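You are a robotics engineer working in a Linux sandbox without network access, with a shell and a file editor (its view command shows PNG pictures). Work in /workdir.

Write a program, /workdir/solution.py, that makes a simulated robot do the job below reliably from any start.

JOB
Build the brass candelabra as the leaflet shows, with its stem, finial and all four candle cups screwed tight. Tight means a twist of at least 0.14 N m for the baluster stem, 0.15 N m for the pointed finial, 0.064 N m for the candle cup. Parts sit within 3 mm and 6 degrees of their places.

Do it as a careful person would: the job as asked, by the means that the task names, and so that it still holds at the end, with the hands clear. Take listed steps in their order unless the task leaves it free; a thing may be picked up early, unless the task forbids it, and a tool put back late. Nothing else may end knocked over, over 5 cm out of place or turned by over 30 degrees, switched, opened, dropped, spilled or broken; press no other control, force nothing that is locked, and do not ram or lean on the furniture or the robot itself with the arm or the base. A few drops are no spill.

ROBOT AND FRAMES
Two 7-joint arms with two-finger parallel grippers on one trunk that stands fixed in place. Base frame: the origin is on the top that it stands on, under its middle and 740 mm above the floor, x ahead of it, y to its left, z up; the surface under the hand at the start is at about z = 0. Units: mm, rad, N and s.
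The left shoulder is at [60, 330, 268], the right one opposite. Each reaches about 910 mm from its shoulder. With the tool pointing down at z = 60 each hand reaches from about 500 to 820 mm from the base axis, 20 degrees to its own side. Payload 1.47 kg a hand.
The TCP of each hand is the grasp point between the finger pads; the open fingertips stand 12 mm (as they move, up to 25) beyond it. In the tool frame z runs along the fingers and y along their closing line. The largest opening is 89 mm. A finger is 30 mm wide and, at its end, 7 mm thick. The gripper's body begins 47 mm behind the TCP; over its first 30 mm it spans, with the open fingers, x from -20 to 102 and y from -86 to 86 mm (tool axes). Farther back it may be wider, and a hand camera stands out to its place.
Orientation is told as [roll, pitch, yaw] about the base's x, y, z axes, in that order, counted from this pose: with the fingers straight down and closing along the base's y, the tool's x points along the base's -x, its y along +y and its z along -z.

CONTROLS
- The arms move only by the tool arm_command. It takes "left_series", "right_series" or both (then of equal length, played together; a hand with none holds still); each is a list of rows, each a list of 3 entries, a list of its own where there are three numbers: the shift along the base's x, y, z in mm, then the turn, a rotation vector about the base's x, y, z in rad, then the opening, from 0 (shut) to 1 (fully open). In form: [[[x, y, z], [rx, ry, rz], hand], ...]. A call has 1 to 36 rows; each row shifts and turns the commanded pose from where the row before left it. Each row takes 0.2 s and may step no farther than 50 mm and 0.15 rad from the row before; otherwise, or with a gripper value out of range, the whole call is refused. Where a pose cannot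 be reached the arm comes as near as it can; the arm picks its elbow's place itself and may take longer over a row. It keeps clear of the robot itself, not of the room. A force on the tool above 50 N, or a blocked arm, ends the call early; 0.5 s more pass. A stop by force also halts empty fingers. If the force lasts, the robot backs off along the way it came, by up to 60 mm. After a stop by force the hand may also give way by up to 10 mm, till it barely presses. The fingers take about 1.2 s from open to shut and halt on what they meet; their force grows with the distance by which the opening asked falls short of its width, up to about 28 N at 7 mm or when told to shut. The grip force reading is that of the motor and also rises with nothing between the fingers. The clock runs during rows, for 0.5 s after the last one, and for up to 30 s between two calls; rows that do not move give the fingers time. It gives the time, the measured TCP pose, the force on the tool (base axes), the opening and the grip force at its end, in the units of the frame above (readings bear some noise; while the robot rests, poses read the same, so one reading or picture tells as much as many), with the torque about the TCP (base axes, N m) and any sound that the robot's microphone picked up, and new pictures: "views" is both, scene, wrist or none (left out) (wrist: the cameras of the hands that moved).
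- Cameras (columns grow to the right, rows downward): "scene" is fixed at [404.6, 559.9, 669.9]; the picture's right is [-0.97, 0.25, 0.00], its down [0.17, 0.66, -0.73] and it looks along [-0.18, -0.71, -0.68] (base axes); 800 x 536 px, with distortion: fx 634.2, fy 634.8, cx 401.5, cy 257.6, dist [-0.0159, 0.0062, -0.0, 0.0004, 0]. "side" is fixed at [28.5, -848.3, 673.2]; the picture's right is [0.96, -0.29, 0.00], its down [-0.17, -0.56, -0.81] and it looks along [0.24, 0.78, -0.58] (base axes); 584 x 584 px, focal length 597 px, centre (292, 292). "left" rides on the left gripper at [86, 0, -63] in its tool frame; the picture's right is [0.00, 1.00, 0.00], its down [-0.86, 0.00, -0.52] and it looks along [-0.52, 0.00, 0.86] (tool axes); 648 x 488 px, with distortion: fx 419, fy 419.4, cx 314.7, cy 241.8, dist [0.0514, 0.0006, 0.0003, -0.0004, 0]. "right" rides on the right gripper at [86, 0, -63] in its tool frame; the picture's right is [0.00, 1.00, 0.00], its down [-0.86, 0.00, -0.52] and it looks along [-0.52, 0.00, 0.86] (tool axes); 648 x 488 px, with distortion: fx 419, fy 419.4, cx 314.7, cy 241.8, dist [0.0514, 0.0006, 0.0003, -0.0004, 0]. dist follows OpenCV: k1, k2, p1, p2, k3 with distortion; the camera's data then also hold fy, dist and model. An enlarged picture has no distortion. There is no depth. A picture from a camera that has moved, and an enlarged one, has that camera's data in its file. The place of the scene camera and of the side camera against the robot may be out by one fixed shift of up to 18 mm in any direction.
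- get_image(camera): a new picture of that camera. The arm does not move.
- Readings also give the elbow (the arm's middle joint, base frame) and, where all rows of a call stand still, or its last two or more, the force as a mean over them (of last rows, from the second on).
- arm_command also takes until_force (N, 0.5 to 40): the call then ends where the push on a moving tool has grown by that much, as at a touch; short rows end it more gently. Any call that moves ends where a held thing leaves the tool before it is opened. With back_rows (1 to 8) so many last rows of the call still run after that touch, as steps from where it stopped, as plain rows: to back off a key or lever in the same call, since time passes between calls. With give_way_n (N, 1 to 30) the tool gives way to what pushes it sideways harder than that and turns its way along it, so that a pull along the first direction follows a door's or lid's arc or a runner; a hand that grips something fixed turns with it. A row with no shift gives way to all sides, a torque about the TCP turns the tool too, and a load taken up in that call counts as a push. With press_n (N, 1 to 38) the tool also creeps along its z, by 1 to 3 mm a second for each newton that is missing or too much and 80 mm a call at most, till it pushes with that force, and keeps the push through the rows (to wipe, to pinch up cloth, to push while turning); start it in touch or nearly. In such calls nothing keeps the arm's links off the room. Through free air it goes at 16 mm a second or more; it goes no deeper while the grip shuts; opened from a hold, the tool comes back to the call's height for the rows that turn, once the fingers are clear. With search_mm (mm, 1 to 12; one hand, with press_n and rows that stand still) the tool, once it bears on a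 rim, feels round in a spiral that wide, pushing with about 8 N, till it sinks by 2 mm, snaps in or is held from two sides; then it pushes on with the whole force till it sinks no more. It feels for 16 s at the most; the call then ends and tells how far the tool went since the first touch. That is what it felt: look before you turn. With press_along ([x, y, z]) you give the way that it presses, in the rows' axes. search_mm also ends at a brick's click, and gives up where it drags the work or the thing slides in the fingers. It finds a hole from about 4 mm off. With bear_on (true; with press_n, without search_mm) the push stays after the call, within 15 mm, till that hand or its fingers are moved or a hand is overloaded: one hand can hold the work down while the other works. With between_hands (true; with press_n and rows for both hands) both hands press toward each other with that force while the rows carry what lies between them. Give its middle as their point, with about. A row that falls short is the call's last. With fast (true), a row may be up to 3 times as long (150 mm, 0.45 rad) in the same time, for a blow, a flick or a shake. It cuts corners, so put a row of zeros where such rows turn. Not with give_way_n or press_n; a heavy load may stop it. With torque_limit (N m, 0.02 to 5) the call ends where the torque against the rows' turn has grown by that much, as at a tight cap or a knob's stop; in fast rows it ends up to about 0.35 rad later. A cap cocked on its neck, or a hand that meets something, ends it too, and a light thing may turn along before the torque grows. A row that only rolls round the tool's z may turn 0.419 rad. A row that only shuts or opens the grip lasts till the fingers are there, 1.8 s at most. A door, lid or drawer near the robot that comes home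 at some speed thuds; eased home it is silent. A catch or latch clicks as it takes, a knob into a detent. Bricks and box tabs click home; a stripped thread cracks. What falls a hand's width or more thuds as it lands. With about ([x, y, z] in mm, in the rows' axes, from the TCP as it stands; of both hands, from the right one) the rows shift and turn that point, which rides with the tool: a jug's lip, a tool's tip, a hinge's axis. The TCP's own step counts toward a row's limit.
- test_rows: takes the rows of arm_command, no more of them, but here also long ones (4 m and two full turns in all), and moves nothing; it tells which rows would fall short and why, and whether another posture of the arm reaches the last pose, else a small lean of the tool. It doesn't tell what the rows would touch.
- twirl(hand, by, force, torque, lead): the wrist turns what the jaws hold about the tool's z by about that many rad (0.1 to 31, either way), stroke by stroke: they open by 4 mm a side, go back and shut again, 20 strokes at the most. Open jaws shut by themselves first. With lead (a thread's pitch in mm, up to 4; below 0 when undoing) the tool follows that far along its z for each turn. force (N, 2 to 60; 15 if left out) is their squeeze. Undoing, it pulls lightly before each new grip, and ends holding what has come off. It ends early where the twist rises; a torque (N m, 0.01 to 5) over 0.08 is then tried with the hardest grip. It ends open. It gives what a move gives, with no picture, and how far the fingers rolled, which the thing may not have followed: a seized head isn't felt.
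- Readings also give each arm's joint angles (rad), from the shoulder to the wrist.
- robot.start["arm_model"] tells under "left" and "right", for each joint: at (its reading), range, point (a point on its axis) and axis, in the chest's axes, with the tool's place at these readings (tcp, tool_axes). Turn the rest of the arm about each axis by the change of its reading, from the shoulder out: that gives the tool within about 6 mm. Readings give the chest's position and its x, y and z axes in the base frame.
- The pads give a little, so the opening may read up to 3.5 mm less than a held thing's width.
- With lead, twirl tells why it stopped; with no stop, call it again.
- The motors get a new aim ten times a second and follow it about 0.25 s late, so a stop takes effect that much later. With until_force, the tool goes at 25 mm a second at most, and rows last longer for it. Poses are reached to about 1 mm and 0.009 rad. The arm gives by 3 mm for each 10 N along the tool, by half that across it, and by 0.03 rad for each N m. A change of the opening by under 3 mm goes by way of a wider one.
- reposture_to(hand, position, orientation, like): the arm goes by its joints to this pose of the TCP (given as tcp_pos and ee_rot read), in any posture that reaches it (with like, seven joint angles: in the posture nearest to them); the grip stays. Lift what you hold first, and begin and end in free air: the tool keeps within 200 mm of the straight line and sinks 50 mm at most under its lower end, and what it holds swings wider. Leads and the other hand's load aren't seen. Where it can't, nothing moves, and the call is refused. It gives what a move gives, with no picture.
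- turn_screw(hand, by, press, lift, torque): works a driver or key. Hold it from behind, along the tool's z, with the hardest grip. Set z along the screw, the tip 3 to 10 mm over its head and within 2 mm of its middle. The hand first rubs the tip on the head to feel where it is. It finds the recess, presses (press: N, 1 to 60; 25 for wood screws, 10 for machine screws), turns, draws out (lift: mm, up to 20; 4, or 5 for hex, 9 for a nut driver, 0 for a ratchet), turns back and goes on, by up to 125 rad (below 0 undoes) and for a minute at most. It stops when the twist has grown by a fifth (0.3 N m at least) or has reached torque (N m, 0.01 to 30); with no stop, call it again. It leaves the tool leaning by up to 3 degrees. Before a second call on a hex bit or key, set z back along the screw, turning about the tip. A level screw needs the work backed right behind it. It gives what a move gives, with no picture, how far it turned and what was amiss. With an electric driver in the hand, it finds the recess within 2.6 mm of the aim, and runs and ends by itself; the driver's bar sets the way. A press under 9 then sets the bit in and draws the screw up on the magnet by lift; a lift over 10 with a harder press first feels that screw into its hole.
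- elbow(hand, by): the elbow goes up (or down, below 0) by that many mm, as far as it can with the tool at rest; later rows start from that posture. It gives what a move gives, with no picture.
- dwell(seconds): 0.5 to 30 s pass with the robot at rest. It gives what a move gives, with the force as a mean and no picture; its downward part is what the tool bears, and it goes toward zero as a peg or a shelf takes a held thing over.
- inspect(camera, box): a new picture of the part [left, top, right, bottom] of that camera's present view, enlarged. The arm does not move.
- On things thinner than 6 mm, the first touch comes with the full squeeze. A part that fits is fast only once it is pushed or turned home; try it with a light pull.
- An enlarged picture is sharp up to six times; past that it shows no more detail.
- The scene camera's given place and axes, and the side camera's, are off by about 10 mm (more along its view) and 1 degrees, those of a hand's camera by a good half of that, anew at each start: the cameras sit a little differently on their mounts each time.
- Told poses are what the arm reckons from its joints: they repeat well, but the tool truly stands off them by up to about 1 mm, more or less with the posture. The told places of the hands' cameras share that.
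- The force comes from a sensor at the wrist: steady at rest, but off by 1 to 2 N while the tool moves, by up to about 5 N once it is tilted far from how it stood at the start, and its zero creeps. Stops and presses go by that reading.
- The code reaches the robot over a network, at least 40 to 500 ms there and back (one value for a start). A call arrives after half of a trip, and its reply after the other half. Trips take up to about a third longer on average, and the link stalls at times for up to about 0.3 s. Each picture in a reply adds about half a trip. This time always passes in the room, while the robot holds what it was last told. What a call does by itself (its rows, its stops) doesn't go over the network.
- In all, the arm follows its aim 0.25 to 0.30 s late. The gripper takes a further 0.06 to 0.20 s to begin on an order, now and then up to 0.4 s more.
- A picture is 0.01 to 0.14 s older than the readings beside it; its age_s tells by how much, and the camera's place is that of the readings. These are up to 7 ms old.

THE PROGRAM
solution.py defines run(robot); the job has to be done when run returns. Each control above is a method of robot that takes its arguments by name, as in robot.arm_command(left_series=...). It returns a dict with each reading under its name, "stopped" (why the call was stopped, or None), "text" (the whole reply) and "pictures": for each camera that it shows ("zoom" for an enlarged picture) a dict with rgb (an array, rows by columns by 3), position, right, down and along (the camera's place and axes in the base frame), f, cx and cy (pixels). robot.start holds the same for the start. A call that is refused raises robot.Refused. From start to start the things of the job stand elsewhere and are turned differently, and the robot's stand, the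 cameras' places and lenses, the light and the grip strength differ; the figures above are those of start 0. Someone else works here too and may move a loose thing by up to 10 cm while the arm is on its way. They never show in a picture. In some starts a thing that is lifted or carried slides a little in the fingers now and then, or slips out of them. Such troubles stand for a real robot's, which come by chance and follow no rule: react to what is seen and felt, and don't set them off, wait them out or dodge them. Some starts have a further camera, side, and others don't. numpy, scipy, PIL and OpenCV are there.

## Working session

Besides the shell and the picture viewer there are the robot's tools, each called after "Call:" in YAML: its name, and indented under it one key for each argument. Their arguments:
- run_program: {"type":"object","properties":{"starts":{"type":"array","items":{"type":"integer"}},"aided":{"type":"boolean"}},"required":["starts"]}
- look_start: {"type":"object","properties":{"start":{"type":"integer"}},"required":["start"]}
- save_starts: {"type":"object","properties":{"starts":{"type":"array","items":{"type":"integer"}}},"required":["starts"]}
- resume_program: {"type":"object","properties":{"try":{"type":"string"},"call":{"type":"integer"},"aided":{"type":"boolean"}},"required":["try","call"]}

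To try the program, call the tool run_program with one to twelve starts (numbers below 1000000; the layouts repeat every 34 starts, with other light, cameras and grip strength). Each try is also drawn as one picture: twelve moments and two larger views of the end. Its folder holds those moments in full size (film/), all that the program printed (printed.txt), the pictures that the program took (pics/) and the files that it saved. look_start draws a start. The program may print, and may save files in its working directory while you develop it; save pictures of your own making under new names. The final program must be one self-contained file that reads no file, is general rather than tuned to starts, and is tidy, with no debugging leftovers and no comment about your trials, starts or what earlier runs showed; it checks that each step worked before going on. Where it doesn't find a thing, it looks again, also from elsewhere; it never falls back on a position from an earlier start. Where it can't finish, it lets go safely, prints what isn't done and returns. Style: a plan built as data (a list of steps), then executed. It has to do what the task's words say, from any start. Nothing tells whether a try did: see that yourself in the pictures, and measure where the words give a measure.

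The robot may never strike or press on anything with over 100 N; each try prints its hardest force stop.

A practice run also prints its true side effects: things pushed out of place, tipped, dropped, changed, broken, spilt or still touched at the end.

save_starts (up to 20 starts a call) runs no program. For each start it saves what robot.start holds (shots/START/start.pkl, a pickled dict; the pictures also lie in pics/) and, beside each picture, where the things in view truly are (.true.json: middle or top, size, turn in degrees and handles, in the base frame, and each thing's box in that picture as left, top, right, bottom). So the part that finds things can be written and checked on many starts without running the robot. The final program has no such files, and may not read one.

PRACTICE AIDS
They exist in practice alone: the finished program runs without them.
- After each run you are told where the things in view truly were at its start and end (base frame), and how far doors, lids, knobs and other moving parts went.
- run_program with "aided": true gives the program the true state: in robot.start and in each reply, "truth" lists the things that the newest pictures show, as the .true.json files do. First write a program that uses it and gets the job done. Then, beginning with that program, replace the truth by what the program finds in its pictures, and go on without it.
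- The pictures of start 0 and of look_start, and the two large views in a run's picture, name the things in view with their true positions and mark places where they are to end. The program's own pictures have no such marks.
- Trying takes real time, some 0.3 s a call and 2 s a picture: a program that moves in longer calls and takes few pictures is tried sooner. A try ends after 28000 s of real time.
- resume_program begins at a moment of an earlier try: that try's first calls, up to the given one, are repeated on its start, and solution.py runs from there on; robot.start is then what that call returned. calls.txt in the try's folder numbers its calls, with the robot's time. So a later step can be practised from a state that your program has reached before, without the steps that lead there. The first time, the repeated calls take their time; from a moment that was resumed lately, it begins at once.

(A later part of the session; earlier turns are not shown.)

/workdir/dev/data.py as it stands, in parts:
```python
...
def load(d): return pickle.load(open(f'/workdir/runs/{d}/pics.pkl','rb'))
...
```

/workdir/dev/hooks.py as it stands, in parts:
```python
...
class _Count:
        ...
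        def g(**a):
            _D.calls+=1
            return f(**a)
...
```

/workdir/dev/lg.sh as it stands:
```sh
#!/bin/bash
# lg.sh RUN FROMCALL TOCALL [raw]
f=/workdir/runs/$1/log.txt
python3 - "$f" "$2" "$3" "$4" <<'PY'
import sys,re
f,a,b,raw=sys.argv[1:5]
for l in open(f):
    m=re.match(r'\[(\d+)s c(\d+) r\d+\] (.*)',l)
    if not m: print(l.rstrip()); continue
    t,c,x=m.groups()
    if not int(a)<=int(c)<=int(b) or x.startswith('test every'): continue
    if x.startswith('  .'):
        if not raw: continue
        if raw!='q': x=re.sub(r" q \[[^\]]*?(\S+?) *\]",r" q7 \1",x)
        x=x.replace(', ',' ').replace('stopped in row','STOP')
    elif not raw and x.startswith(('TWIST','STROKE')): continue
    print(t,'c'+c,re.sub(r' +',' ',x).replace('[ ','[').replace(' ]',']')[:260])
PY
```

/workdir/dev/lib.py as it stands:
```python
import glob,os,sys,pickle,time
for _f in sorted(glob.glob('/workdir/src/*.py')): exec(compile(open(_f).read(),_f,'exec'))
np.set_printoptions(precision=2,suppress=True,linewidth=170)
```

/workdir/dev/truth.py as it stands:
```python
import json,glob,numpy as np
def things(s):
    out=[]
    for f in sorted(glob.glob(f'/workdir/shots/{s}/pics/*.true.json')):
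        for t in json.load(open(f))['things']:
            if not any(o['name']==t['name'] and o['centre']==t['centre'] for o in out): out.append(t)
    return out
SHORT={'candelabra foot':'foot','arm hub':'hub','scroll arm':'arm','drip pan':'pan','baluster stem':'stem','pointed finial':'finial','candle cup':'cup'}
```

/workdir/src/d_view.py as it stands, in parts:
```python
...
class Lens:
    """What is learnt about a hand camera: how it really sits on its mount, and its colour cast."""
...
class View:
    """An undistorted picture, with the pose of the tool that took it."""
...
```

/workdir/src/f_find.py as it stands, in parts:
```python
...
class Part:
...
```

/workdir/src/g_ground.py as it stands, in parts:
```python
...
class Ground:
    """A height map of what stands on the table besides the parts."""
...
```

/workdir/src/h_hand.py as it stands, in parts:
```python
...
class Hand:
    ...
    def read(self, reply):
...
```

```bash
cd /workdir && ls runs | tail -7 && for s in 103 106 110 112 119 123; do tail -1 runs/012_start$s/log.txt | cut -c1-30; done; dev/lg.sh 012_start103 0 2000 | sed -n "/STEP ('mount', 'arm', 2/,/STEP ('mount', 'arm', 3/p" | cut -c1-190
```

```text
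011_start6
012_start103
012_start106
012_start110
012_start112
012_start119
012_start123
[2187s c1234 r3412]   . r [361
[1372s c773 r2081]   . l [362.
[1333s c761 r2046]   . r [363.
[1678s c1050 r2511]   . l [362
[2108s c1359 r3413]   . r [362
[1766s c1065 r2608]   . l [363
618 c335 STEP ('mount', 'arm', 2)
621 c336 PICK arm [77. 125. 8.] tilt 83 pinch 5 cost 5.4 fetch r[72. 160. 30.] lean 15 c0.5 bring r[409. 9. 348.] lean 98 c1.4
634 c341 test right hand would fall short: row 7, 8, 9, 10, 11, 12 (row 7: the arm would meet the other arm; short by 0.0 mm and 0.087 rad; no clear posture reaches the last pose from here; 
634 c342 test right hand would fall short: row 7 (row 7: the arm would meet the other arm; short by 0.0 mm and 0.07 rad; no clear posture reaches the last pose from here; it does with the to
638 c347 FIT 25 arm at [97.85 82.8 3.64] moved [-0.46 0.15 -0.29] [0.45 0.43 -0.51] support 0.37
650 c352 SETBACK mount ('arm', 2) there is no way to bring the arm there
650 c352 BRING r[433. 187. 30.] lean 15 c6.0
658 c357 HOLD 26 arm at [352.42 202.33 56.71] moved [0.1 -0.46 1.13] [-0.09 0.46 -0.14] support 0.39
783 c437 FIT 27 foot at [320.05 -48.74 0.11] moved [0.2 -0.16 -0.22] [-0.02 -0.04 -0.] support 0.42
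783 c437 STOCK 16 [('pan', [239, -314, 20], 0, 0.23), ('pan', [319, -321, 20], 0, 0.22), ('pan', [326, -241, 20], 0, 0.21), ('pan', [246, -234, 20], 0, 0.22), ('cup', [532, -336, 21], 0, 0.2
783 c437 PICK arm [400. 201. 8.] tilt 81 pinch 7 cost 7.3 fetch r[351. 202. 28.] lean 0 c0.0 bring r[399. 151. 28.] lean 0 c5.3
824 c446 FIT 28 arm at [352.66 203.49 3.68] moved [0.03 -0.09 -0.64] [-1.79 0.6 -0.42] support 0.42
836 c451 BRING r[352. 202. 27.] lean 2 c5.8
843 c456 HOLD 29 arm at [352.23 202.96 57.31] moved [-0.05 -0.07 1.22] [-0.04 0.22 0.36] support 0.42
852 c461 SETBACK mount ('arm', 2) a part may have moved as it was set down
965 c536 FIT 30 foot at [320. -48.68 0.11] moved [-0.07 0.07 -0.23] [-0.03 -0.04 -0.] support 0.44
965 c536 STOCK 16 [('pan', [319, -321, 21], 0, 0.21), ('pan', [326, -241, 19], 0, 0.23), ('pan', [239, -314, 20], 0, 0.21), ('pan', [246, -234, 20], 0, 0.21), ('cup', [532, -336, 21], 0, 0.2
965 c536 PICK arm [400. 200. 8.] tilt 81 pinch 5 cost 4.6 fetch l[440. 187. 31.] lean 15 c0.0 bring l[368. 44. 354.] lean 81 c1.1
1002 c544 FIT 31 arm at [352.62 203.4 3.75] moved [-0.15 -0.15 -0.62] [-1.16 0.49 -0.33] support 0.44
1002 c544 SETBACK mount ('arm', 2) the arm lies too near to something for that grasp
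1004 c545 PICK arm [400. 200. 8.] tilt 82 pinch 7 cost 7.2 fetch r[351. 202. 28.] lean 0 c0.0 bring r[377. 243. 28.] lean 0 c5.3
1020 c554 FIT 32 arm at [352.94 203.39 3.68] moved [0.32 -0.09 -0.14] [-0.87 0.15 -0.17] support 0.42
1032 c559 BRING r[440. 174. 28.] lean 1 c5.4
1041 c564 HOLD 33 arm at [439.31 173.1 56.61] moved [-0.18 -0.14 1.58] [-0.13 0.39 0.4] support 0.45
1051 c569 SETBACK mount ('arm', 2) a part may have moved as it was set down
1170 c644 FIT 34 foot at [320.06 -48.86 0.13] moved [0.04 -0.16 -0.2] [-0.03 -0.06 -0.] support 0.41
1170 c644 STOCK 16 [('pan', [239, -314, 20], 0, 0.22), ('pan', [326, -241, 20], 0, 0.21), ('pan', [318, -321, 21], 0, 0.21), ('pan', [246, -234, 20], 0, 0.22), ('cup', [532, -336, 21], 0, 0.
1170 c644 PICK arm [400. 200. 9.] tilt 80 pinch 5 cost 4.8 fetch r[373. 232. 31.] lean 15 c0.1 bring r[414. 2. 354.] lean 80 c1.1
1208 c653 FIT 35 arm at [439.91 172.93 3.64] moved [0.36 0.12 -0.92] [1.3 -1.27 -0.22] support 0.44
1208 c653 SETBACK mount ('arm', 2) the arm lies too near to something for that grasp
1211 c654 PICK arm [401. 200. 8.] tilt 82 pinch 5 cost 4.9 fetch r[380. 228. 30.] lean 15 c0.1 bring r[409. 9. 348.] lean 97 c1.4
1223 c662 FIT 36 arm at [439.63 173.31 3.75] moved [-0.32 0.31 0.17] [-0.23 0.26 0.13] support 0.45
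1234 c667 BRING r[409. 9. 349.] lean 97 c1.4
1242 c672 HOLD 37 arm at [341.74 -26.13 331.85] moved [0.3 0.05 0.68] [-0.17 1. 0.58] support 0.43
1243 c673 PICK arm [370. -0. 335.] tilt 0 pinch 0 cost 2.0 fetch l[360. -10. 350.] lean 0 c0.1 bring l[278. -41. 183.] lean 0 c1.1
1253 c681 FIT 38 arm at [342.12 -27.14 306.5] moved [-0.62 -0.2 -0.13] [-0.23 0.32 -0.39] support 0.44
1268 c688 BRING l[312. -92. 182.] lean 0 c1.3
1281 c694 HOLD 39 arm at [316.14 -67.81 211.85] moved [0.09 0.01 -0.17] [-0.48 -0.39 0.5] support 0.35
1286 c699 FIT 40 hub at [319.83 -48.92 138.62] moved [-0.2 0.02 0.2] [0. -0. -0.1] support 0.37
1293 c703 SINK 15.2 [-0.4 -0.1 0.5] [0.12 -0.5]
1295 c704 SINK 13.9 [-0.2 -0.1 0.3] [0.02 -0.7]
1298 c705 SINK 2.2 [0.1 -0.5 -0.2] [-0.08 -0.5]
1300 c706 SINK 1.7 [-0.4 1.2 1.1] [0.02 -0.7]
1308 c713 FIT 41 arm at [315.91 -67.96 141.33] moved [-0.27 -0.82 1.15] [0.87 0.09 -0.07] support 0.39
1308 c713 FIT 42 arm at [316. -67.68 141.88] moved [-0.21 -0.68 -7.01] [1.14 -0.09 0.02] support 0.39
1308 c713 FIT 43 arm at [315.09 -72.4 154.14] moved [-0.49 -4.88 -2.4] [0.02 0.8 0.31] support 0.12
1308 c713 SEAT arm [-0.18 -0.12 2.25] 1.1 0.39
1308 c713 STEP ('mount', 'arm', 3)
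```

View /workdir/runs/012_start103/film.png

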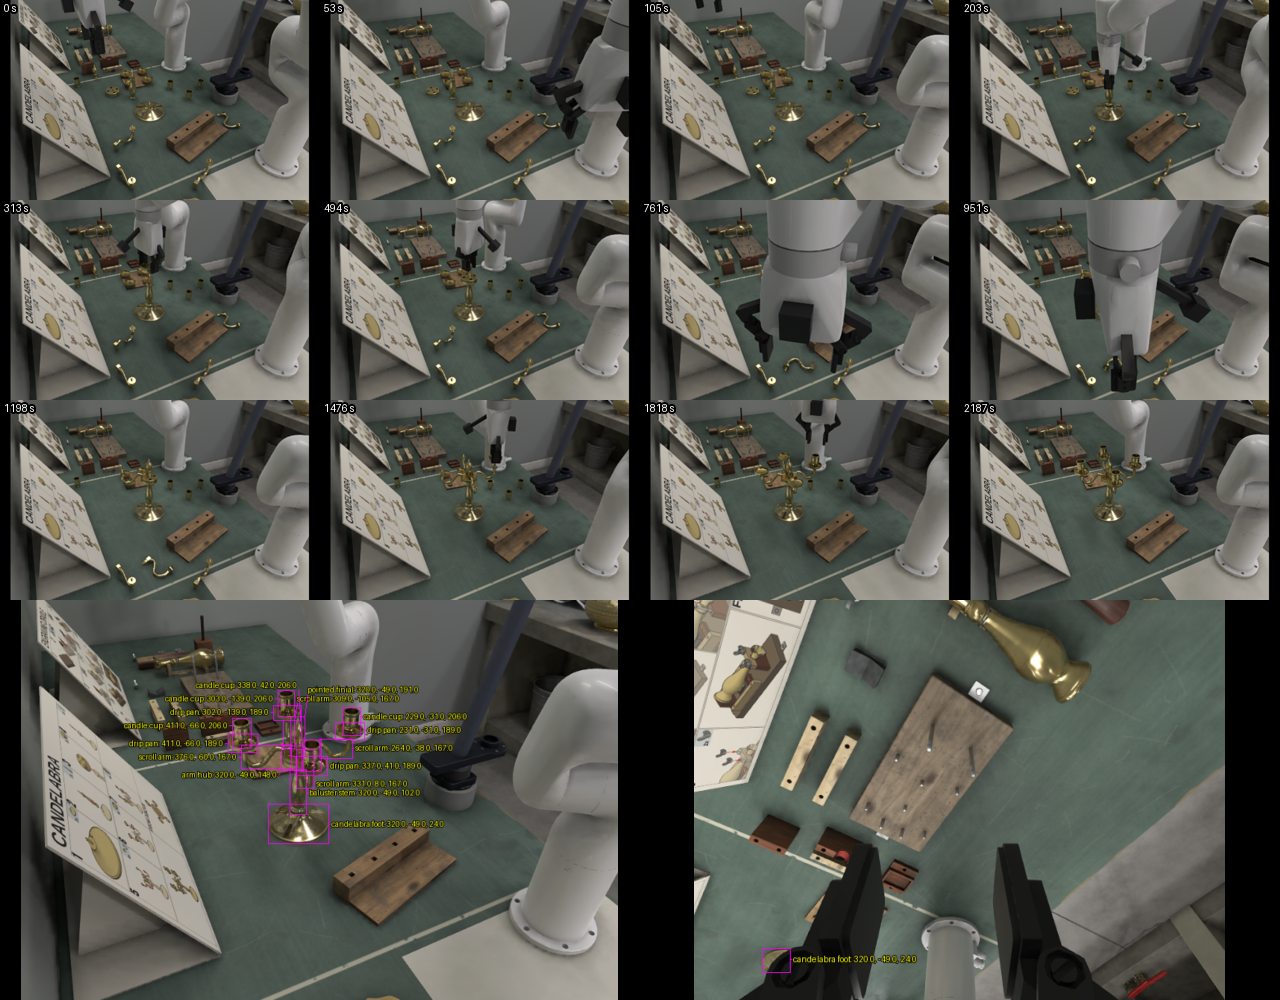

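```bash
cd /workdir && for s in 106 110; do echo == $s; dev/lg.sh 012_start$s 0 2000 | sed -n "/STEP ('mount', 'arm', 2/,\$p" | grep -v "STOCK\|FIT.*foot" | cut -c1-170; done; dev/lg.sh 012_start106 0 2000 r | grep -B3 "row 1 steps" | cut -c1-200 | head -9
```

```text
== 106
614 c367 STEP ('mount', 'arm', 2)
616 c368 PICK arm [490. 73. 29.] tilt 1 pinch 0 cost 1.4 fetch r[492. 59. 44.] lean 1 c0.0 bring r[310. 54. 183.] lean 0 c1.1
625 c376 FIT 33 arm at [496.08 37.28 0.45] moved [-0.18 0.94 0.46] [0.4 -0.5 -0.24] support 0.46
636 c381 BRING r[310. 54. 184.] lean 0 c0.9
642 c386 HOLD 34 arm at [329.89 38.47 212.13] moved [0.02 0.04 0.2] [-0. -0.45 1.19] support 0.21
651 c391 FIT 35 hub at [346.2 29.95 139.09] moved [0.24 0.26 -0.03] [0.01 -0. 0.09] support 0.34
660 c395 SINK 0.5 [-0.8 -0.4 1.7] [-0.15 0.45]
667 c402 FIT 36 arm at [330.53 40.26 140.56] moved [-0.41 0.28 -0.52] [-1.03 -1.1 0.] support 0.33
667 c402 FIT 37 arm at [330.56 40.27 140.79] moved [-0.37 0.3 -8.81] [-1.03 -1.11 -0.03] support 0.33
667 c402 FIT 38 arm at [329.09 40.58 156.7] moved [-2.25 0.68 -1.94] [-0.98 -2.11 -0.2] support 0.08
667 c402 SEAT arm [0.13 -0.23 0.47] 1.5 0.33
667 c402 STEP ('mount', 'arm', 3)
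669 c403 PICK arm [174. 215. 13.] tilt 73 pinch 7 cost 6.9 fetch r[142. 179. 27.] lean 2 c0.0 bring r[414. 305. 27.] lean 2 c5.4
674 c405 test right hand would fall short: row 2, 3, 4, 5, 6, 7 (row 2: the arm would meet the other arm; short by 5.0 mm and 0.0 rad; another posture of the arm reaches 
674 c405 PICK arm [174. 215. 13.] tilt 73 pinch 7 cost 6.9 fetch r[142. 179. 27.] lean 2 c0.0 bring r[414. 305. 27.] lean 2 c5.4
682 c407 test right hand would fall short: row 2, 3, 4, 5, 6, 7 (row 2: the arm would meet the other arm; short by 7.0 mm and 0.0 rad; another posture of the arm reaches 
682 c407 PICK arm [174. 215. 13.] tilt 73 pinch 5 cost 27.5 fetch r[197. 247. 39.] lean 15 c1.9 bring r[427. 341. 56.] lean 58 c3.9
694 c415 FIT 39 arm at [142.38 179.64 3.37] moved [-1.8 0.42 -0.17] [0.25 0.71 0.63] support 0.39
702 c418 SETBACK mount ('arm', 3) the hand met something on its way to the arm
810 c494 PICK arm [174. 215. 13.] tilt 73 pinch 5 cost 29.7 fetch r[197. 247. 39.] lean 15 c1.9 bring r[476. 284. 39.] lean 15 c5.4
846 c497 test right hand would fall short: row 2, 3, 4, 5, 6, 7 (row 2: the arm would meet the other arm; short by 21.0 mm and 0.0 rad; another posture of the arm reaches
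846 c497 PICK arm [174. 215. 13.] tilt 73 pinch 5 cost 33.4 fetch l[191. 242. 39.] lean 14 c6.8 bring l[433. 337. 39.] lean 14 c5.4
866 c506 FIT 41 arm at [143.43 179.27 3.39] moved [-0.41 -0.11 -0.09] [0.4 0.75 0.28] support 0.4
874 c509 SETBACK mount ('arm', 3) the hand met something on its way to the arm
982 c585 PICK arm [174. 215. 13.] tilt 73 pinch 5 cost 31.5 fetch l[197. 252. 38.] lean 20 c3.5 bring l[499. 340. 38.] lean 20 c5.5
1020 c588 test left hand would fall short: row 7 (row 7: the arm would meet the robot's body; short by 18.0 mm and 0.0 rad; no clear posture reaches the last pose from he
1020 c588 PICK arm [174. 215. 13.] tilt 73 pinch 5 cost 36.4 fetch l[191. 242. 39.] lean 14 c7.3 bring l[433. 337. 39.] lean 14 c5.4
1020 c589 refused it found no way there; nothing moved
1043 c599 FIT 43 arm at [143.72 179.22 3.38] moved [-0.33 0.05 -0.25] [0.72 1.5 0.46] support 0.42
1050 c602 SETBACK mount ('arm', 3) the hand met something on its way to the arm
1109 c643 refused it found no way there; nothing moved
1165 c681 PICK arm [174. 215. 13.] tilt 73 pinch 3 cost 35.3 fetch r[163. 210. 30.] lean 0 c6.1 bring r[187. -130. 30.] lean 0 c15.0
1200 c683 test right hand would fall short: row 1, 2, 3, 4, 5, 6, 7 (row 1: the arm would meet the other arm; short by 19.0 mm and 0.0 rad; no clear posture reaches the l
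1200 c683 PICK arm [174. 215. 13.] tilt 73 pinch 5 cost 35.8 fetch r[186. 243. 38.] lean 21 c7.3 bring r[472. 347. 38.] lean 21 c5.9
1200 c684 refused it found no way there; nothing moved
1210 c687 refused it found no way there; nothing moved
1210 c687 PICK arm [174. 215. 13.] tilt 73 pinch 5 cost 44.6 fetch r[202. 243. 36.] lean 32 c9.6 bring r[446. 350. 61.] lean 43 c3.9
1224 c695 FIT 45 arm at [142.57 179.86 3.36] moved [-1.72 0.6 -0.1] [0.61 1.06 0.67] support 0.4
1229 c696 SETBACK mount ('arm', 3) the hand met something on its way to the arm
1339 c772 SETBACK mount ('arm', 3) there is no way to take the arm there
1339 c772 SETBACK mount ('arm', 3) there is no way to take the arm there
1339 c772 SETBACK mount ('arm', 3) there is no way to take the arm there
1339 c772 SETBACK mount ('arm', 3) there is no way to take the arm there
== 110
614 c367 STEP ('mount', 'arm', 2)
616 c368 PICK arm [135. 244. 29.] tilt 1 pinch 3 cost 6.7 fetch r[134. 234. 38.] lean 20 c0.3 bring r[270. 214. 176.] lean 21 c1.4
620 c370 test right hand would fall short: row 3, 4, 5, 6, 7 (row 3: the arm would meet the other arm; short by 41.0 mm and 0.0 rad; another posture of the arm reaches th
620 c370 PICK arm [135. 244. 29.] tilt 1 pinch 3 cost 7.0 fetch r[134. 234. 38.] lean 20 c0.3 bring r[270. 214. 176.] lean 21 c1.5
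627 c372 test right hand would fall short: row 3, 4, 5, 6, 7 (row 3: the arm would meet the other arm; short by 40.0 mm and 0.0 rad; another posture of the arm reaches th
627 c372 PICK arm [135. 244. 29.] tilt 1 pinch 3 cost 8.0 fetch r[138. 240. 38.] lean 20 c1.7 bring r[319. 152. 176.] lean 21 c0.7
627 c373 refused it found no way there; nothing moved
632 c376 refused it found no way there; nothing moved
632 c376 PICK arm [135. 244. 29.] tilt 1 pinch 3 cost 9.1 fetch r[138. 240. 38.] lean 20 c1.9 bring r[264. 211. 176.] lean 21 c1.2
632 c377 refused it found no way there; nothing moved
636 c380 refused it found no way there; nothing moved
636 c380 PICK arm [135. 244. 29.] tilt 1 pinch 3 cost 9.9 fetch r[140. 232. 35.] lean 38 c0.9 bring r[374. 199. 173.] lean 38 c3.4
647 c388 FIT 30 arm at [105.15 219.89 0.44] moved [-0.82 -0.01 0.04] [0.22 0.41 -0.06] support 0.43
658 c393 BRING r[375. 199. 173.] lean 38 c3.2
664 c398 HOLD 31 arm at [339.06 210.57 208.63] moved [0.37 -0.02 0.57] [0.43 -3.99 1.13] support 0.21
673 c403 FIT 32 hub at [320.25 209.64 138.08] moved [-0.17 0.54 0.3] [-0. -0. 0.81] support 0.34
680 c407 SINK 10.5 [-0.1 1. 0.8] [-0.25 -0.2]
682 c408 SINK 8.5 [0. 0.8 0.2] [-0.05 0.2]
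684 c409 SINK 7.9 [-0.6 -0.2 1.4] [0.15 0.]
687 c410 SINK 6.9 [-0.7 -0.5 1.9] [0.45 -0.2]
692 c413 SINK 14.4 [0.4 0.1 0.1] [-0.46 -0.04]
694 c414 SINK 12.4 [0.4 0.5 1.] [-0.06 0.56]
696 c415 SINK 11.5 [-0.1 0.2 1.4] [0.14 0.76]
698 c416 SINK 10.6 [-0.2 -0.4 2.1] [0.44 0.66]
703 c419 SINK 12.5 [0.2 0.1 2.3] [0.33 -0.1]
705 c420 SINK 12.0 [0.3 -0.5 2.2] [0.43 -0.2]
707 c421 SINK 11.6 [0.6 -0.3 2.4] [0.43 0.2]
710 c422 SINK 10.7 [0.7 0.7 2.4] [0.13 0.2]
715 c425 SINK 12.2 [0.4 0.2 1.] [0.12 0.]
717 c426 SINK 12.0 [0.1 0. 1.] [0.22 0.]
719 c427 SINK 11.2 [1.3 0.5 1.9] [1.02 1.]
721 c428 SINK 10.3 [0.3 0.7 1.8] [1.52 0.5]
726 c431 SINK 11.8 [0.3 0.2 1.5] [0.2 0.11]
728 c432 SINK 11.6 [0.1 0.2 1.4] [0.4 0.11]
730 c433 SINK 11.4 [0.1 0.2 1.5] [0.5 0.21]
732 c434 SINK 11.1 [-0.4 0.4 1.5] [-0. 0.11]
738 c437 SINK 11.1 [0.4 -0.4 1.2] [0.19 0.33]
740 c438 SINK 11.0 [0.3 -0.3 1.3] [0.29 -0.37]
741 c439 SINK 10.9 [0.2 -0.4 1.8] [0.39 -0.17]
744 c440 SINK 10.7 [-0.1 -0.4 2.1] [0.39 0.03]
746 c442 HOLD 33 arm at [341.04 217.85 198.8] moved [-13.45 0.04 24.55] [-0.27 23.46 0.57] support 0.22
754 c447 FIT 34 hub at [320.23 209.4 138.18] moved [-0.02 -0.24 0.1] [0. -0. 89.9] support 0.33
766 c453 SINK 0.8 [-0.1 0.7 -1.3] [6.28 -0.96]
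775 c461 FIT 35 arm at [336.28 206.89 136.51] moved [-3.11 -2.66 -2.53] [-0.35 -0.25 1.44] support 0.05
775 c461 FIT 36 arm at [339.89 209.87 147.41] moved [0.63 -2.41 -0.06] [-0.11 -0.31 -2.48] support 0.05
775 c461 FIT 37 arm at [340.82 208.9 157.76] moved [1.27 -0.94 1.98] [0.26 -0.59 1.49] support 0.06
775 c461 SEAT arm [1.64 -1.79 18.58] 0.6 0.06
775 c461 SETBACK mount ('arm', 2) the arm does not sit in its place
884 c537 PICK arm [461. 294. 29.] tilt 1 pinch 0 cost 2.2 fetch l[475. 297. 44.] lean 1 c1.6 bring l[363. 211. 183.] lean 0 c1.1
924 c545 FIT 39 arm at [498.01 300.96 0.52] moved [-0.07 -0.06 0.05] [0.72 -0.05 -0.23] support 0.39
935 c550 BRING l[362. 211. 182.] lean 0 c1.2
943 c555 HOLD 40 arm at [339.78 209.72 210.14] moved [0.65 0.11 0.96] [-0.04 0.29 0.07] support 0.22
952 c560 FIT 41 hub at [319.59 208.5 138.7] moved [-0.47 -0.04 0.52] [-0. 0.01 0.35] support 0.34
958 c564 SINK 16.0 [-1.2 0.2 1.] [-0.07 -0.43]
960 c565 SINK 15.1 [-1.5 0.3 -0.3] [-0.37 -0.43]
964 c568 SINK 17.7 [0.2 -0.3 1.9] [-0.19 -0.47]
966 c569 SINK 17.6 [0.2 -0.6 1.7] [-0.09 -0.37]
972 c572 SINK 6.0 [0. -1.2 0.1] [-0.5 -0.73]
974 c573 SINK 0.7 [-0.2 0.2 1.4] [-0.5 -0.83]
980 c580 FIT 42 arm at [337.91 209.8 139.75] moved [0.12 0.14 -1.] [0.16 1.58 0.] support 0.31
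980 c580 FIT 43 arm at [337.87 209.78 140.01] moved [0.1 0.11 -9.27] [0.14 1.62 -0.02] support 0.31
980 c580 FIT 44 arm at [338.98 209.93 156.56] moved [2.04 0.81 -2.48] [-0.27 3.44 0.49] support 0.1
980 c580 SEAT arm [-0.7 0.19 0.31] 1.6 0.31
980 c580 STEP ('mount', 'arm', 3)
982 c581 PICK arm [213. 368. 8.] tilt 82 pinch 5 cost 19.8 fetch l[227. 400. 31.] lean 15 c11.4 bring l[409. -9. 348.] lean 97 c1.4
996 c589 FIT 45 arm at [180.64 333.17 3.65] moved [-0.39 0.17 -0.28] [-0.17 0.32 -0.01] support 0.43
1002 c592 SETBACK mount ('arm', 3) the hand met something on its way to the arm
1111 c668 PICK arm [213. 368. 8.] tilt 82 pinch 5 cost 14.9 fetch l[227. 400. 31.] lean 15 c8.4 bring l[409. -9. 348.] lean 97 c1.6
1155 c677 FIT 47 arm at [180.48 333.38 3.62] moved [-0.69 0.34 -0.28] [-0.38 0.06 -0.39] support 0.42
1161 c680 SETBACK mount ('arm', 3) the hand met something on its way to the arm
1269 c756 PICK arm [213. 368. 8.] tilt 82 pinch 5 cost 17.0 fetch r[232. 395. 31.] lean 15 c1.9 bring r[411. -34. 31.] lean 15 c7.7
1269 c757 refused it found no way there; nothing moved
1304 c760 refused it found no way there; nothing moved
1304 c760 SETBACK mount ('arm', 3) there is no way to take the arm there
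1304 c760 SETBACK mount ('arm', 3) there is no way to take the arm there
1304 c760 SETBACK mount ('arm', 3) there is no way to take the arm there
1304 c760 SETBACK mount ('arm', 3) there is no way to take the arm there
1304 c760 SETBACK mount ('arm', 3) there is no way to take the arm there
1304 c760 SETBACK mount ('arm', 3) there is no way to take the arm there
277 c156  . l [344.6 27.6 136.6] [-0. 0. -2.41] F [0.3 0.2 0.4] T [-0.03 0.08 -0.16] g 24.8 q7 1.52 left joints allow a turn about the tool's z of: [4.538 -1.571] STOP 5 (left hand): the torque grew b
277 c156 STROKE 4.25 [344.6 27.6 136.6] [0.3 0.2 0.4] [-0.03 0.08 -0.16]
279 c157  . l [344.6 27.7 136.5] [-0. 0. -2.41] F [0.6 0.4 -0.3] T [-0.05 0.11 0.0] g 35.6 q7 1.52 left joints allow a turn about the tool's z of: [4.538 -1.571]
279 c158 SETBACK mount ('stem', 1) row 1 steps farther than a row can; nothing moved
--
512 c294  . l [346.6 28.1 210.9] [0. 0. 2.46] F [0.7 1.0 0.1] T [-0.1 0.14 -0.15] g 23.6 q7 0.07 left joints allow a turn about the tool's z of: [3.142 -2.967] STOP 28 (left hand): the torque grew by 
512 c294 STROKE 6.09 [346.6 28.1 210.9] [0.7 1. 0.1] [-0.1 0.14 -0.15]
513 c295  . l [346.6 28.1 210.8] [0. 0. 2.46] F [0.8 0.8 -0.3] T [-0.1 0.13 -0.01] g 33.6 q7 0.07 left joints allow a turn about the tool's z of: [3.142 -2.967]
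513 c296 SETBACK mount ('finial', 1) row 1 steps farther than a row can; nothing moved
```

```bash
cd /workdir && cat dev/map.py | head -30; cat > dev/st.py <<'EOF'
exec(open('/workdir/dev/data.py').read())
exec(open('/workdir/dev/map.py').read().split("if __name__")[0])
def stock(run,n=0,views=False):
    d=pickle.load(open(f'/workdir/runs/{run}/stock{n}.pkl','rb'))
    P=[Part(k,f,s,m) for k,f,s,m in d['parts']]; g=Ground.__new__(Ground); g.__dict__.update(d['ground'])
    if not views: return P,g
    L={}
    for s in d['lens']: L[s]=Lens(); L[s].__dict__.update(d['lens'][s])
    vs=[]
    for v in d['views']:
        w=View.__new__(View); w.__dict__.update(v); w.rgb=cv2.imdecode(v['rgb'],1); w.lens=L[v['lens']]; vs.append(w)
    return P,g,vs
EOF
python3 - <<'EOF'
import cv2,glob,numpy as np
fs=[glob.glob(f'/workdir/runs/012_start{s}/fits/{n}_*')[0] for s,n in (('106','039'),('110','045'))]
a=np.vstack([cv2.imread(f) for f in fs]); cv2.imwrite('/workdir/view/a.png',cv2.resize(a,None,fx=.8,fy=.8))
EOF
dev/lg.sh 012_start106 414 418 r | cut -c1-130;  dev/lg.sh 012_start110 588 592 r | cut -c1-130
```

```text
def topmap(P,g,site=None,extra=None):
    h=np.clip(g.heights/250,0,1)**.5; im=np.dstack([255*h,90+100*np.clip(g.room/100,0,1)*(h==0),255*h*0+80*(g.room==0)]).astype(np.uint8)
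    if extra is not None: im=np.uint8(np.dstack([im[...,0],im[...,1],255*np.clip(1-extra/10,0,1)]))
    im=cv2.resize(im,None,fx=3,fy=3,interpolation=cv2.INTER_NEAREST)
    px=lambda p:((np.asarray(p)[...,:2]-WORK_AREA[0])/4*3).astype(int)[...,::-1]
    for p in P:
        for q in px(p.skin): cv2.circle(im,tuple(q.tolist()),1,(255,255,0),-1)
    for pl,r,_ in POSTS: cv2.circle(im,tuple(px(pl).tolist()),int(r*.75),(255,255,255),2)
    if site is not None: cv2.circle(im,tuple(px(site).tolist()),int(115*.75),(0,0,0),2)
    return np.ascontiguousarray(im[::-1,::-1])
694 c414  . r [230.2 244.3 163.6] [0.01 -0.26 3.06] F [0.4 -0.1 0.4] T [0.01 0.02 0.0] g 34.0 q7 1.19 right joints allow a turn ab
694 c415 FIT 39 arm at [142.38 179.64 3.37] moved [-1.8 0.42 -0.17] [0.25 0.71 0.63] support 0.39
700 c416  . r [204.1 246.6 73.1] [-0.01 -0.27 3.07] F [0.3 0.1 0.4] T [-0.01 0.01 0.01] g 34.0 q7 1.14 right joints allow a turn a
701 c417  . r [202.9 247.5 65.1] [-0.01 -0.27 3.07] F [0.4 -0.5 1.2] T [-0.05 0.02 0.0] g 34.4 q7 1.14 right joints allow a turn a
702 c418  . r [202.4 247.1 65.1] [-0.01 -0.27 3.07] F [0.2 -0.6 1.5] T [-0.03 -0.01 0.0] g 34.4 q7 1.14 right joints allow a turn 
702 c418 SETBACK mount ('arm', 3) the hand met something on its way to the arm
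996 c588  . l [206.0 402.9 108.3] [0.01 0.25 3.04] F [0.3 0.2 1.0] T [-0.03 0.06 -0.03] g 34.0 q7 1.64 left joints allow a turn ab
996 c589 FIT 45 arm at [180.64 333.17 3.65] moved [-0.39 0.17 -0.28] [-0.17 0.32 -0.01] support 0.43
999 c590  . l [217.8 401.4 64.6] [0.01 0.25 3.04] F [0.4 0.5 0.7] T [-0.07 0.07 -0.02] g 34.0 q7 1.51 left joints allow a turn abo
1001 c591  . l [224.9 401.2 34.4] [0.01 0.26 3.04] F [0.3 0.2 3.0] T [-0.07 0.05 -0.02] g 34.4 q7 1.23 left joints allow a turn ab
1002 c592  . l [224.8 401.0 34.3] [0.01 0.26 3.04] F [-0.5 0.3 4.4] T [-0.11 0.05 -0.02] g 34.4 q7 1.23 left joints allow a turn a
1002 c592 SETBACK mount ('arm', 3) the hand met something on its way to the arm
```

View /workdir/view/a.png

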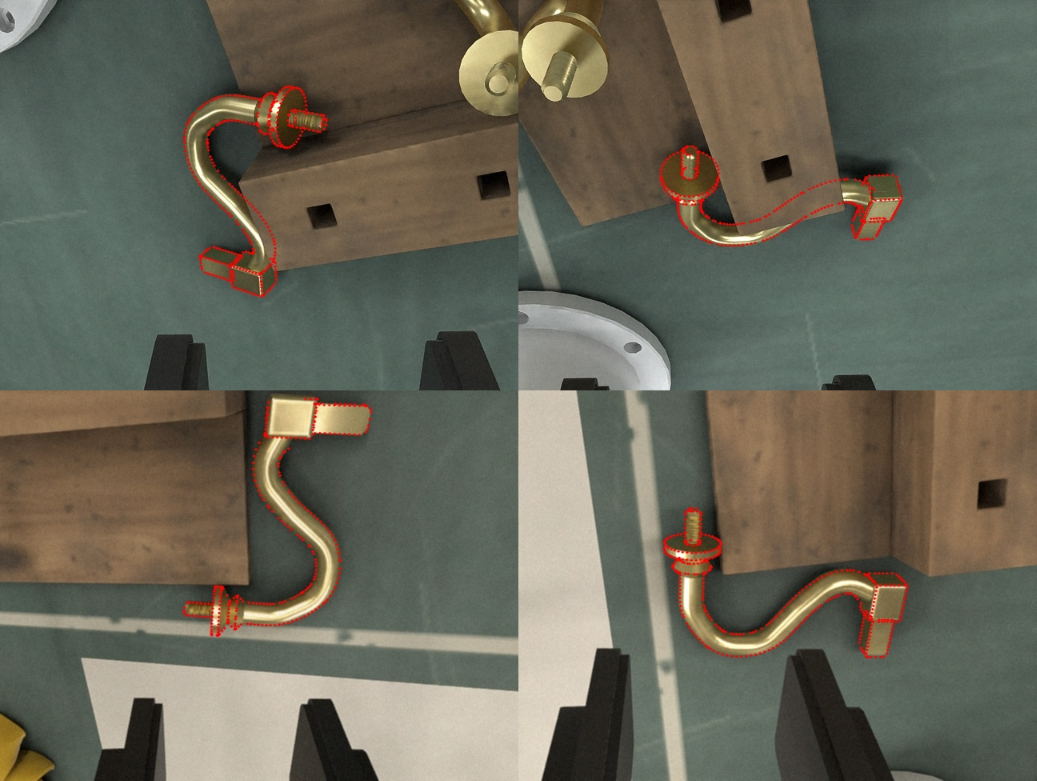

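```bash
cd /workdir; ls; wc -l src/*.py; cat src/a_head.py src/b_shapes.py
```

```text
dev
pics
runs
shots
solution.py
src
start0
view
    88 src/a_head.py
    88 src/b_shapes.py
    77 src/c_kin.py
   166 src/d_view.py
    82 src/e_fit.py
   187 src/f_find.py
    63 src/g_ground.py
   167 src/h_hand.py
   249 src/i_plan.py
   202 src/j_bench.py
   223 src/k_handle.py
   331 src/l_build.py
  1923 total
"""Builds the brass candelabra: finds its parts with the hand cameras, then follows the leaflet."""
import copy
import heapq
import itertools
from collections.abc import Callable
from dataclasses import dataclass

import cv2
import numpy as np
from scipy import ndimage
from scipy.interpolate import CubicSpline
from scipy.optimize import least_squares
from scipy.spatial import cKDTree
from scipy.spatial.transform import Rotation

cv2.setNumThreads(1)

# ---------------------------------------------------------------- poses (mm, rad; 4 x 4 matrices)

X, Y, Z = np.eye(3)
TOOL_DOWN = np.diag([-1.0, 1.0, -1.0])


def pose(position=(0, 0, 0), rotation=np.eye(3)):
    result = np.eye(4)
    result[:3, :3], result[:3, 3] = rotation, position
    return result


def turn(vector):
    return Rotation.from_rotvec(vector).as_matrix()


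def rotation_vector(matrix):
    return Rotation.from_matrix(matrix).as_rotvec()


def inverse(frame):
    return pose(-frame[:3, :3].T @ frame[:3, 3], frame[:3, :3].T)


def apply(frame, points):
    return points @ frame[:3, :3].T + frame[:3, 3]


def shifted(frame, shift):
    return pose(frame[:3, 3] + shift, frame[:3, :3])


def turned(frame, vector, about):
    rotation = turn(vector)
    return pose(about + rotation @ (frame[:3, 3] - about), rotation @ frame[:3, :3])


def tool_down(position, yaw):
    """The tool pointing down, its camera looking towards the bearing `yaw`."""
    return pose(position, turn(yaw * Z) @ TOOL_DOWN)


def unit(vectors):
    return vectors / (np.linalg.norm(vectors, axis=-1, keepdims=True) + 1e-12)


def length(vector):
    return float(np.linalg.norm(vector))


def apart(places, place):
    """Distances on the table, heights left aside."""
    return np.linalg.norm(np.asarray(places)[..., :2] - np.asarray(place)[..., :2], axis=-1)


def bearing(vector):
    return float(np.arctan2(vector[1], vector[0]))


def angle(first, second):
    return float(np.arccos(np.clip(unit(first) @ unit(second), -1, 1)))


def nearest_rotation(matrix):
    u, _, vt = np.linalg.svd(matrix)
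    return u @ vt


def grid(*axes):
    return np.stack(np.meshgrid(*axes, indexing="ij"), -1).astype(np.float32)


# ---------------------------------------------------------------- shapes of the parts

def resample(corners, step):
    """The polyline through the corners, with points at most `step` apart."""
    corners = np.array(corners, float)
    pieces = [np.linspace(a, b, int(np.ceil(length(b - a) / step)), endpoint=False) for a, b in itertools.pairwise(corners)]
    return np.concatenate(pieces + [corners[-1:]])


def lathed(profile, at=(0, 0, 0), square=False, scallops=0.0):
    """Rings round a vertical axis, from (radius, height) corners listed with the metal on their left."""
    profile = resample(profile, 1.6)
    count = 24 if square else 8 * int(np.clip(profile[:, 0].max() / 1.9, 4, 22))
    around = np.arange(count) * 2 * np.pi / count
    ring = np.c_[np.cos(around), np.sin(around), np.zeros(count)]
    if square:
        ring /= np.abs(ring).max(1, keepdims=True)
    radius = profile[:, :1] + scallops * np.cos(12 * around) * (profile[:, :1] > 15) * profile[:, 1:] / 10
    return np.maximum(radius, 0.01)[..., None] * ring + profile[:, 1:, None] * Z + at


def bent_tube(path, radius):
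    """Rings along a smooth curve through (x, z) corners."""
    curve = CubicSpline(np.r_[0, np.cumsum(np.linalg.norm(np.diff(path, axis=0), axis=1))], np.insert(path, 1, 0, 1))
    along = np.arange(0, curve.x[-1], 1.5)
    across = np.cross(Y, unit(curve(along, 1)))[:, None]
    around = np.arange(24)[:, None] * 2 * np.pi / 24
    return curve(along)[:, None] + radius * (np.cos(around) * across + np.sin(around) * Y)


class Shape:
    """A surface made of stacks of rings: its facets and the edges between them."""

    def __init__(self, *stacks):
        centres, normals, edges = [], [], []
        for rings in stacks:
            onward = np.roll(rings, -1, 1)
            normal = unit(np.cross(onward[:-1] - rings[1:], onward[1:] - rings[:-1]))
            centres.append((rings[:-1] + rings[1:] + onward[:-1] + onward[1:]).reshape(-1, 3) / 4)
            normals.append(normal.reshape(-1, 3))
            for start, end, *sides in ((rings[1:-1], onward[1:-1], normal[:-1], normal[1:]),
                                       (rings[:-1], rings[1:], normal, np.roll(normal, 1, 1))):
                edges.append(np.stack([(start + end) / 2, end - start, *sides], 2).reshape(-1, 4, 3))
        self.points, self.normals = np.concatenate(centres), np.concatenate(normals)
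        self.edges = np.concatenate(edges)
        self.sharp = (self.edges[:, 2] * self.edges[:, 3]).sum(1) < 0.75
        low, high = self.points.min(0), self.points.max(0)
        self.middle, self.height, self.span = (low + high) / 2, high[2], length(high - low)
        spaced = np.unique((self.points // 4).astype(int), axis=0, return_index=True)[1]
        spaced = np.random.default_rng(0).permutation(spaced)
        self.skin, normals = self.points[spaced], self.normals[spaced]
        self.tree = cKDTree(self.points)
        self.inside, outside = self.skin - 1.5 * normals, self.skin + 5 * normals
        outside = outside[(self.distance(outside) > 3.5) & (((outside - self.middle) * normals).sum(1) > 0)]
        self.outside = np.resize(outside, self.inside.shape)
        self.heart = self.inside[np.linalg.norm(self.inside - self.middle, axis=1).argmin()]
        self.girth = min(high - low)

    def distance(self, points):
        """How far points lie outside the surface (negative within)."""
        distance, nearest = self.tree.query(points)
        return distance * np.sign(((points - self.points[nearest]) * self.normals[nearest]).sum(-1))


HOLE_CIRCLE, ARM_REACH = 19.0, 71.7
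QUARTERS = [turn(Z * k * np.pi / 2) for k in range(4)]
SHAPES = {
    "foot": Shape(lathed([(56, 0), (57.8, 0), (57.8, 4.2), (55, 5), (45, 9), (35, 14.5), (25, 21), (19, 26.5), (16, 31),
                          (15.1, 33.7), (3.8, 33.7), (3.8, 46.8), (3.1, 48), (0, 48)])),
    "stem": Shape(lathed([(0, 0), (15, 0), (15, 4.3), (10, 10.5), (10, 16), (11.4, 22), (14, 29), (14.7, 35), (14.8, 42),
                          (14, 48), (13, 55), (11.7, 62), (10.4, 70), (9, 78), (8, 86.5), (10.5, 90), (11.2, 92),
                          (8.5, 97), (9, 99), (13, 104), (13, 105.2), (2.9, 105.2), (2.9, 133), (2, 135), (0, 135)])),
    "hub": Shape(lathed([(3.2, 2), (3.2, 0), (26.5, 0), (27.9, 1.4), (27.9, 16.3), (26.5, 18), (3.2, 18), (3.2, 16)]),
                 *(lathed([(5, 18), (4, 18), (4, 0), (5, 0)], HOLE_CIRCLE * quarter @ X, square=True)
                   for quarter in QUARTERS)),
    "finial": Shape(lathed([(0, 0), (9.9, 0), (9.9, 3.4), (7, 7), (6.7, 18), (7.5, 21), (6, 26), (10, 33), (11.8, 38),
                            (11.8, 43), (9.9, 49), (5.7, 57.4), (1, 68), (0, 68)])),
    "arm": Shape(lathed([(0, 0), (3, 0), (4, 1.6), (4, 17), (5.5, 17), (5.5, 31.8), (0, 31.8)], square=True),
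                 bent_tube([(5.3, 25.4), (17.3, 30.3), (21.7, 28.3), (32.2, 17.7), (41.6, 6.9), (47.2, 4.3), (60.2, 5.3),
                            (64.9, 9.3), (71.2, 20.5), (71.7, 26.8), (71.7, 34)], 4.3),
                 lathed([(4.3, 34), (7, 36.8), (4.7, 39.8), (10, 43.3), (10, 46), (2.7, 46), (2.7, 57), (1.9, 58), (0, 58)],
                        ARM_REACH * X)),
    "pan": Shape(lathed([(3.8, 1), (3.8, 0), (21.8, 0), (24, 10), (22.4, 10), (20.8, 2.3), (3.8, 2.3), (3.8, 1)],
                        scallops=0.55)),
    "cup": Shape(lathed([(0, 0), (9.9, 0), (9.9, 3), (7.5, 6.5), (8, 9), (9.5, 12), (12.9, 15.6), (13.4, 22), (13.4, 30),
                         (13.8, 36), (14.4, 40), (14.4, 41.5), (11.4, 41.5), (11.4, 20), (0, 20)])),
}
```

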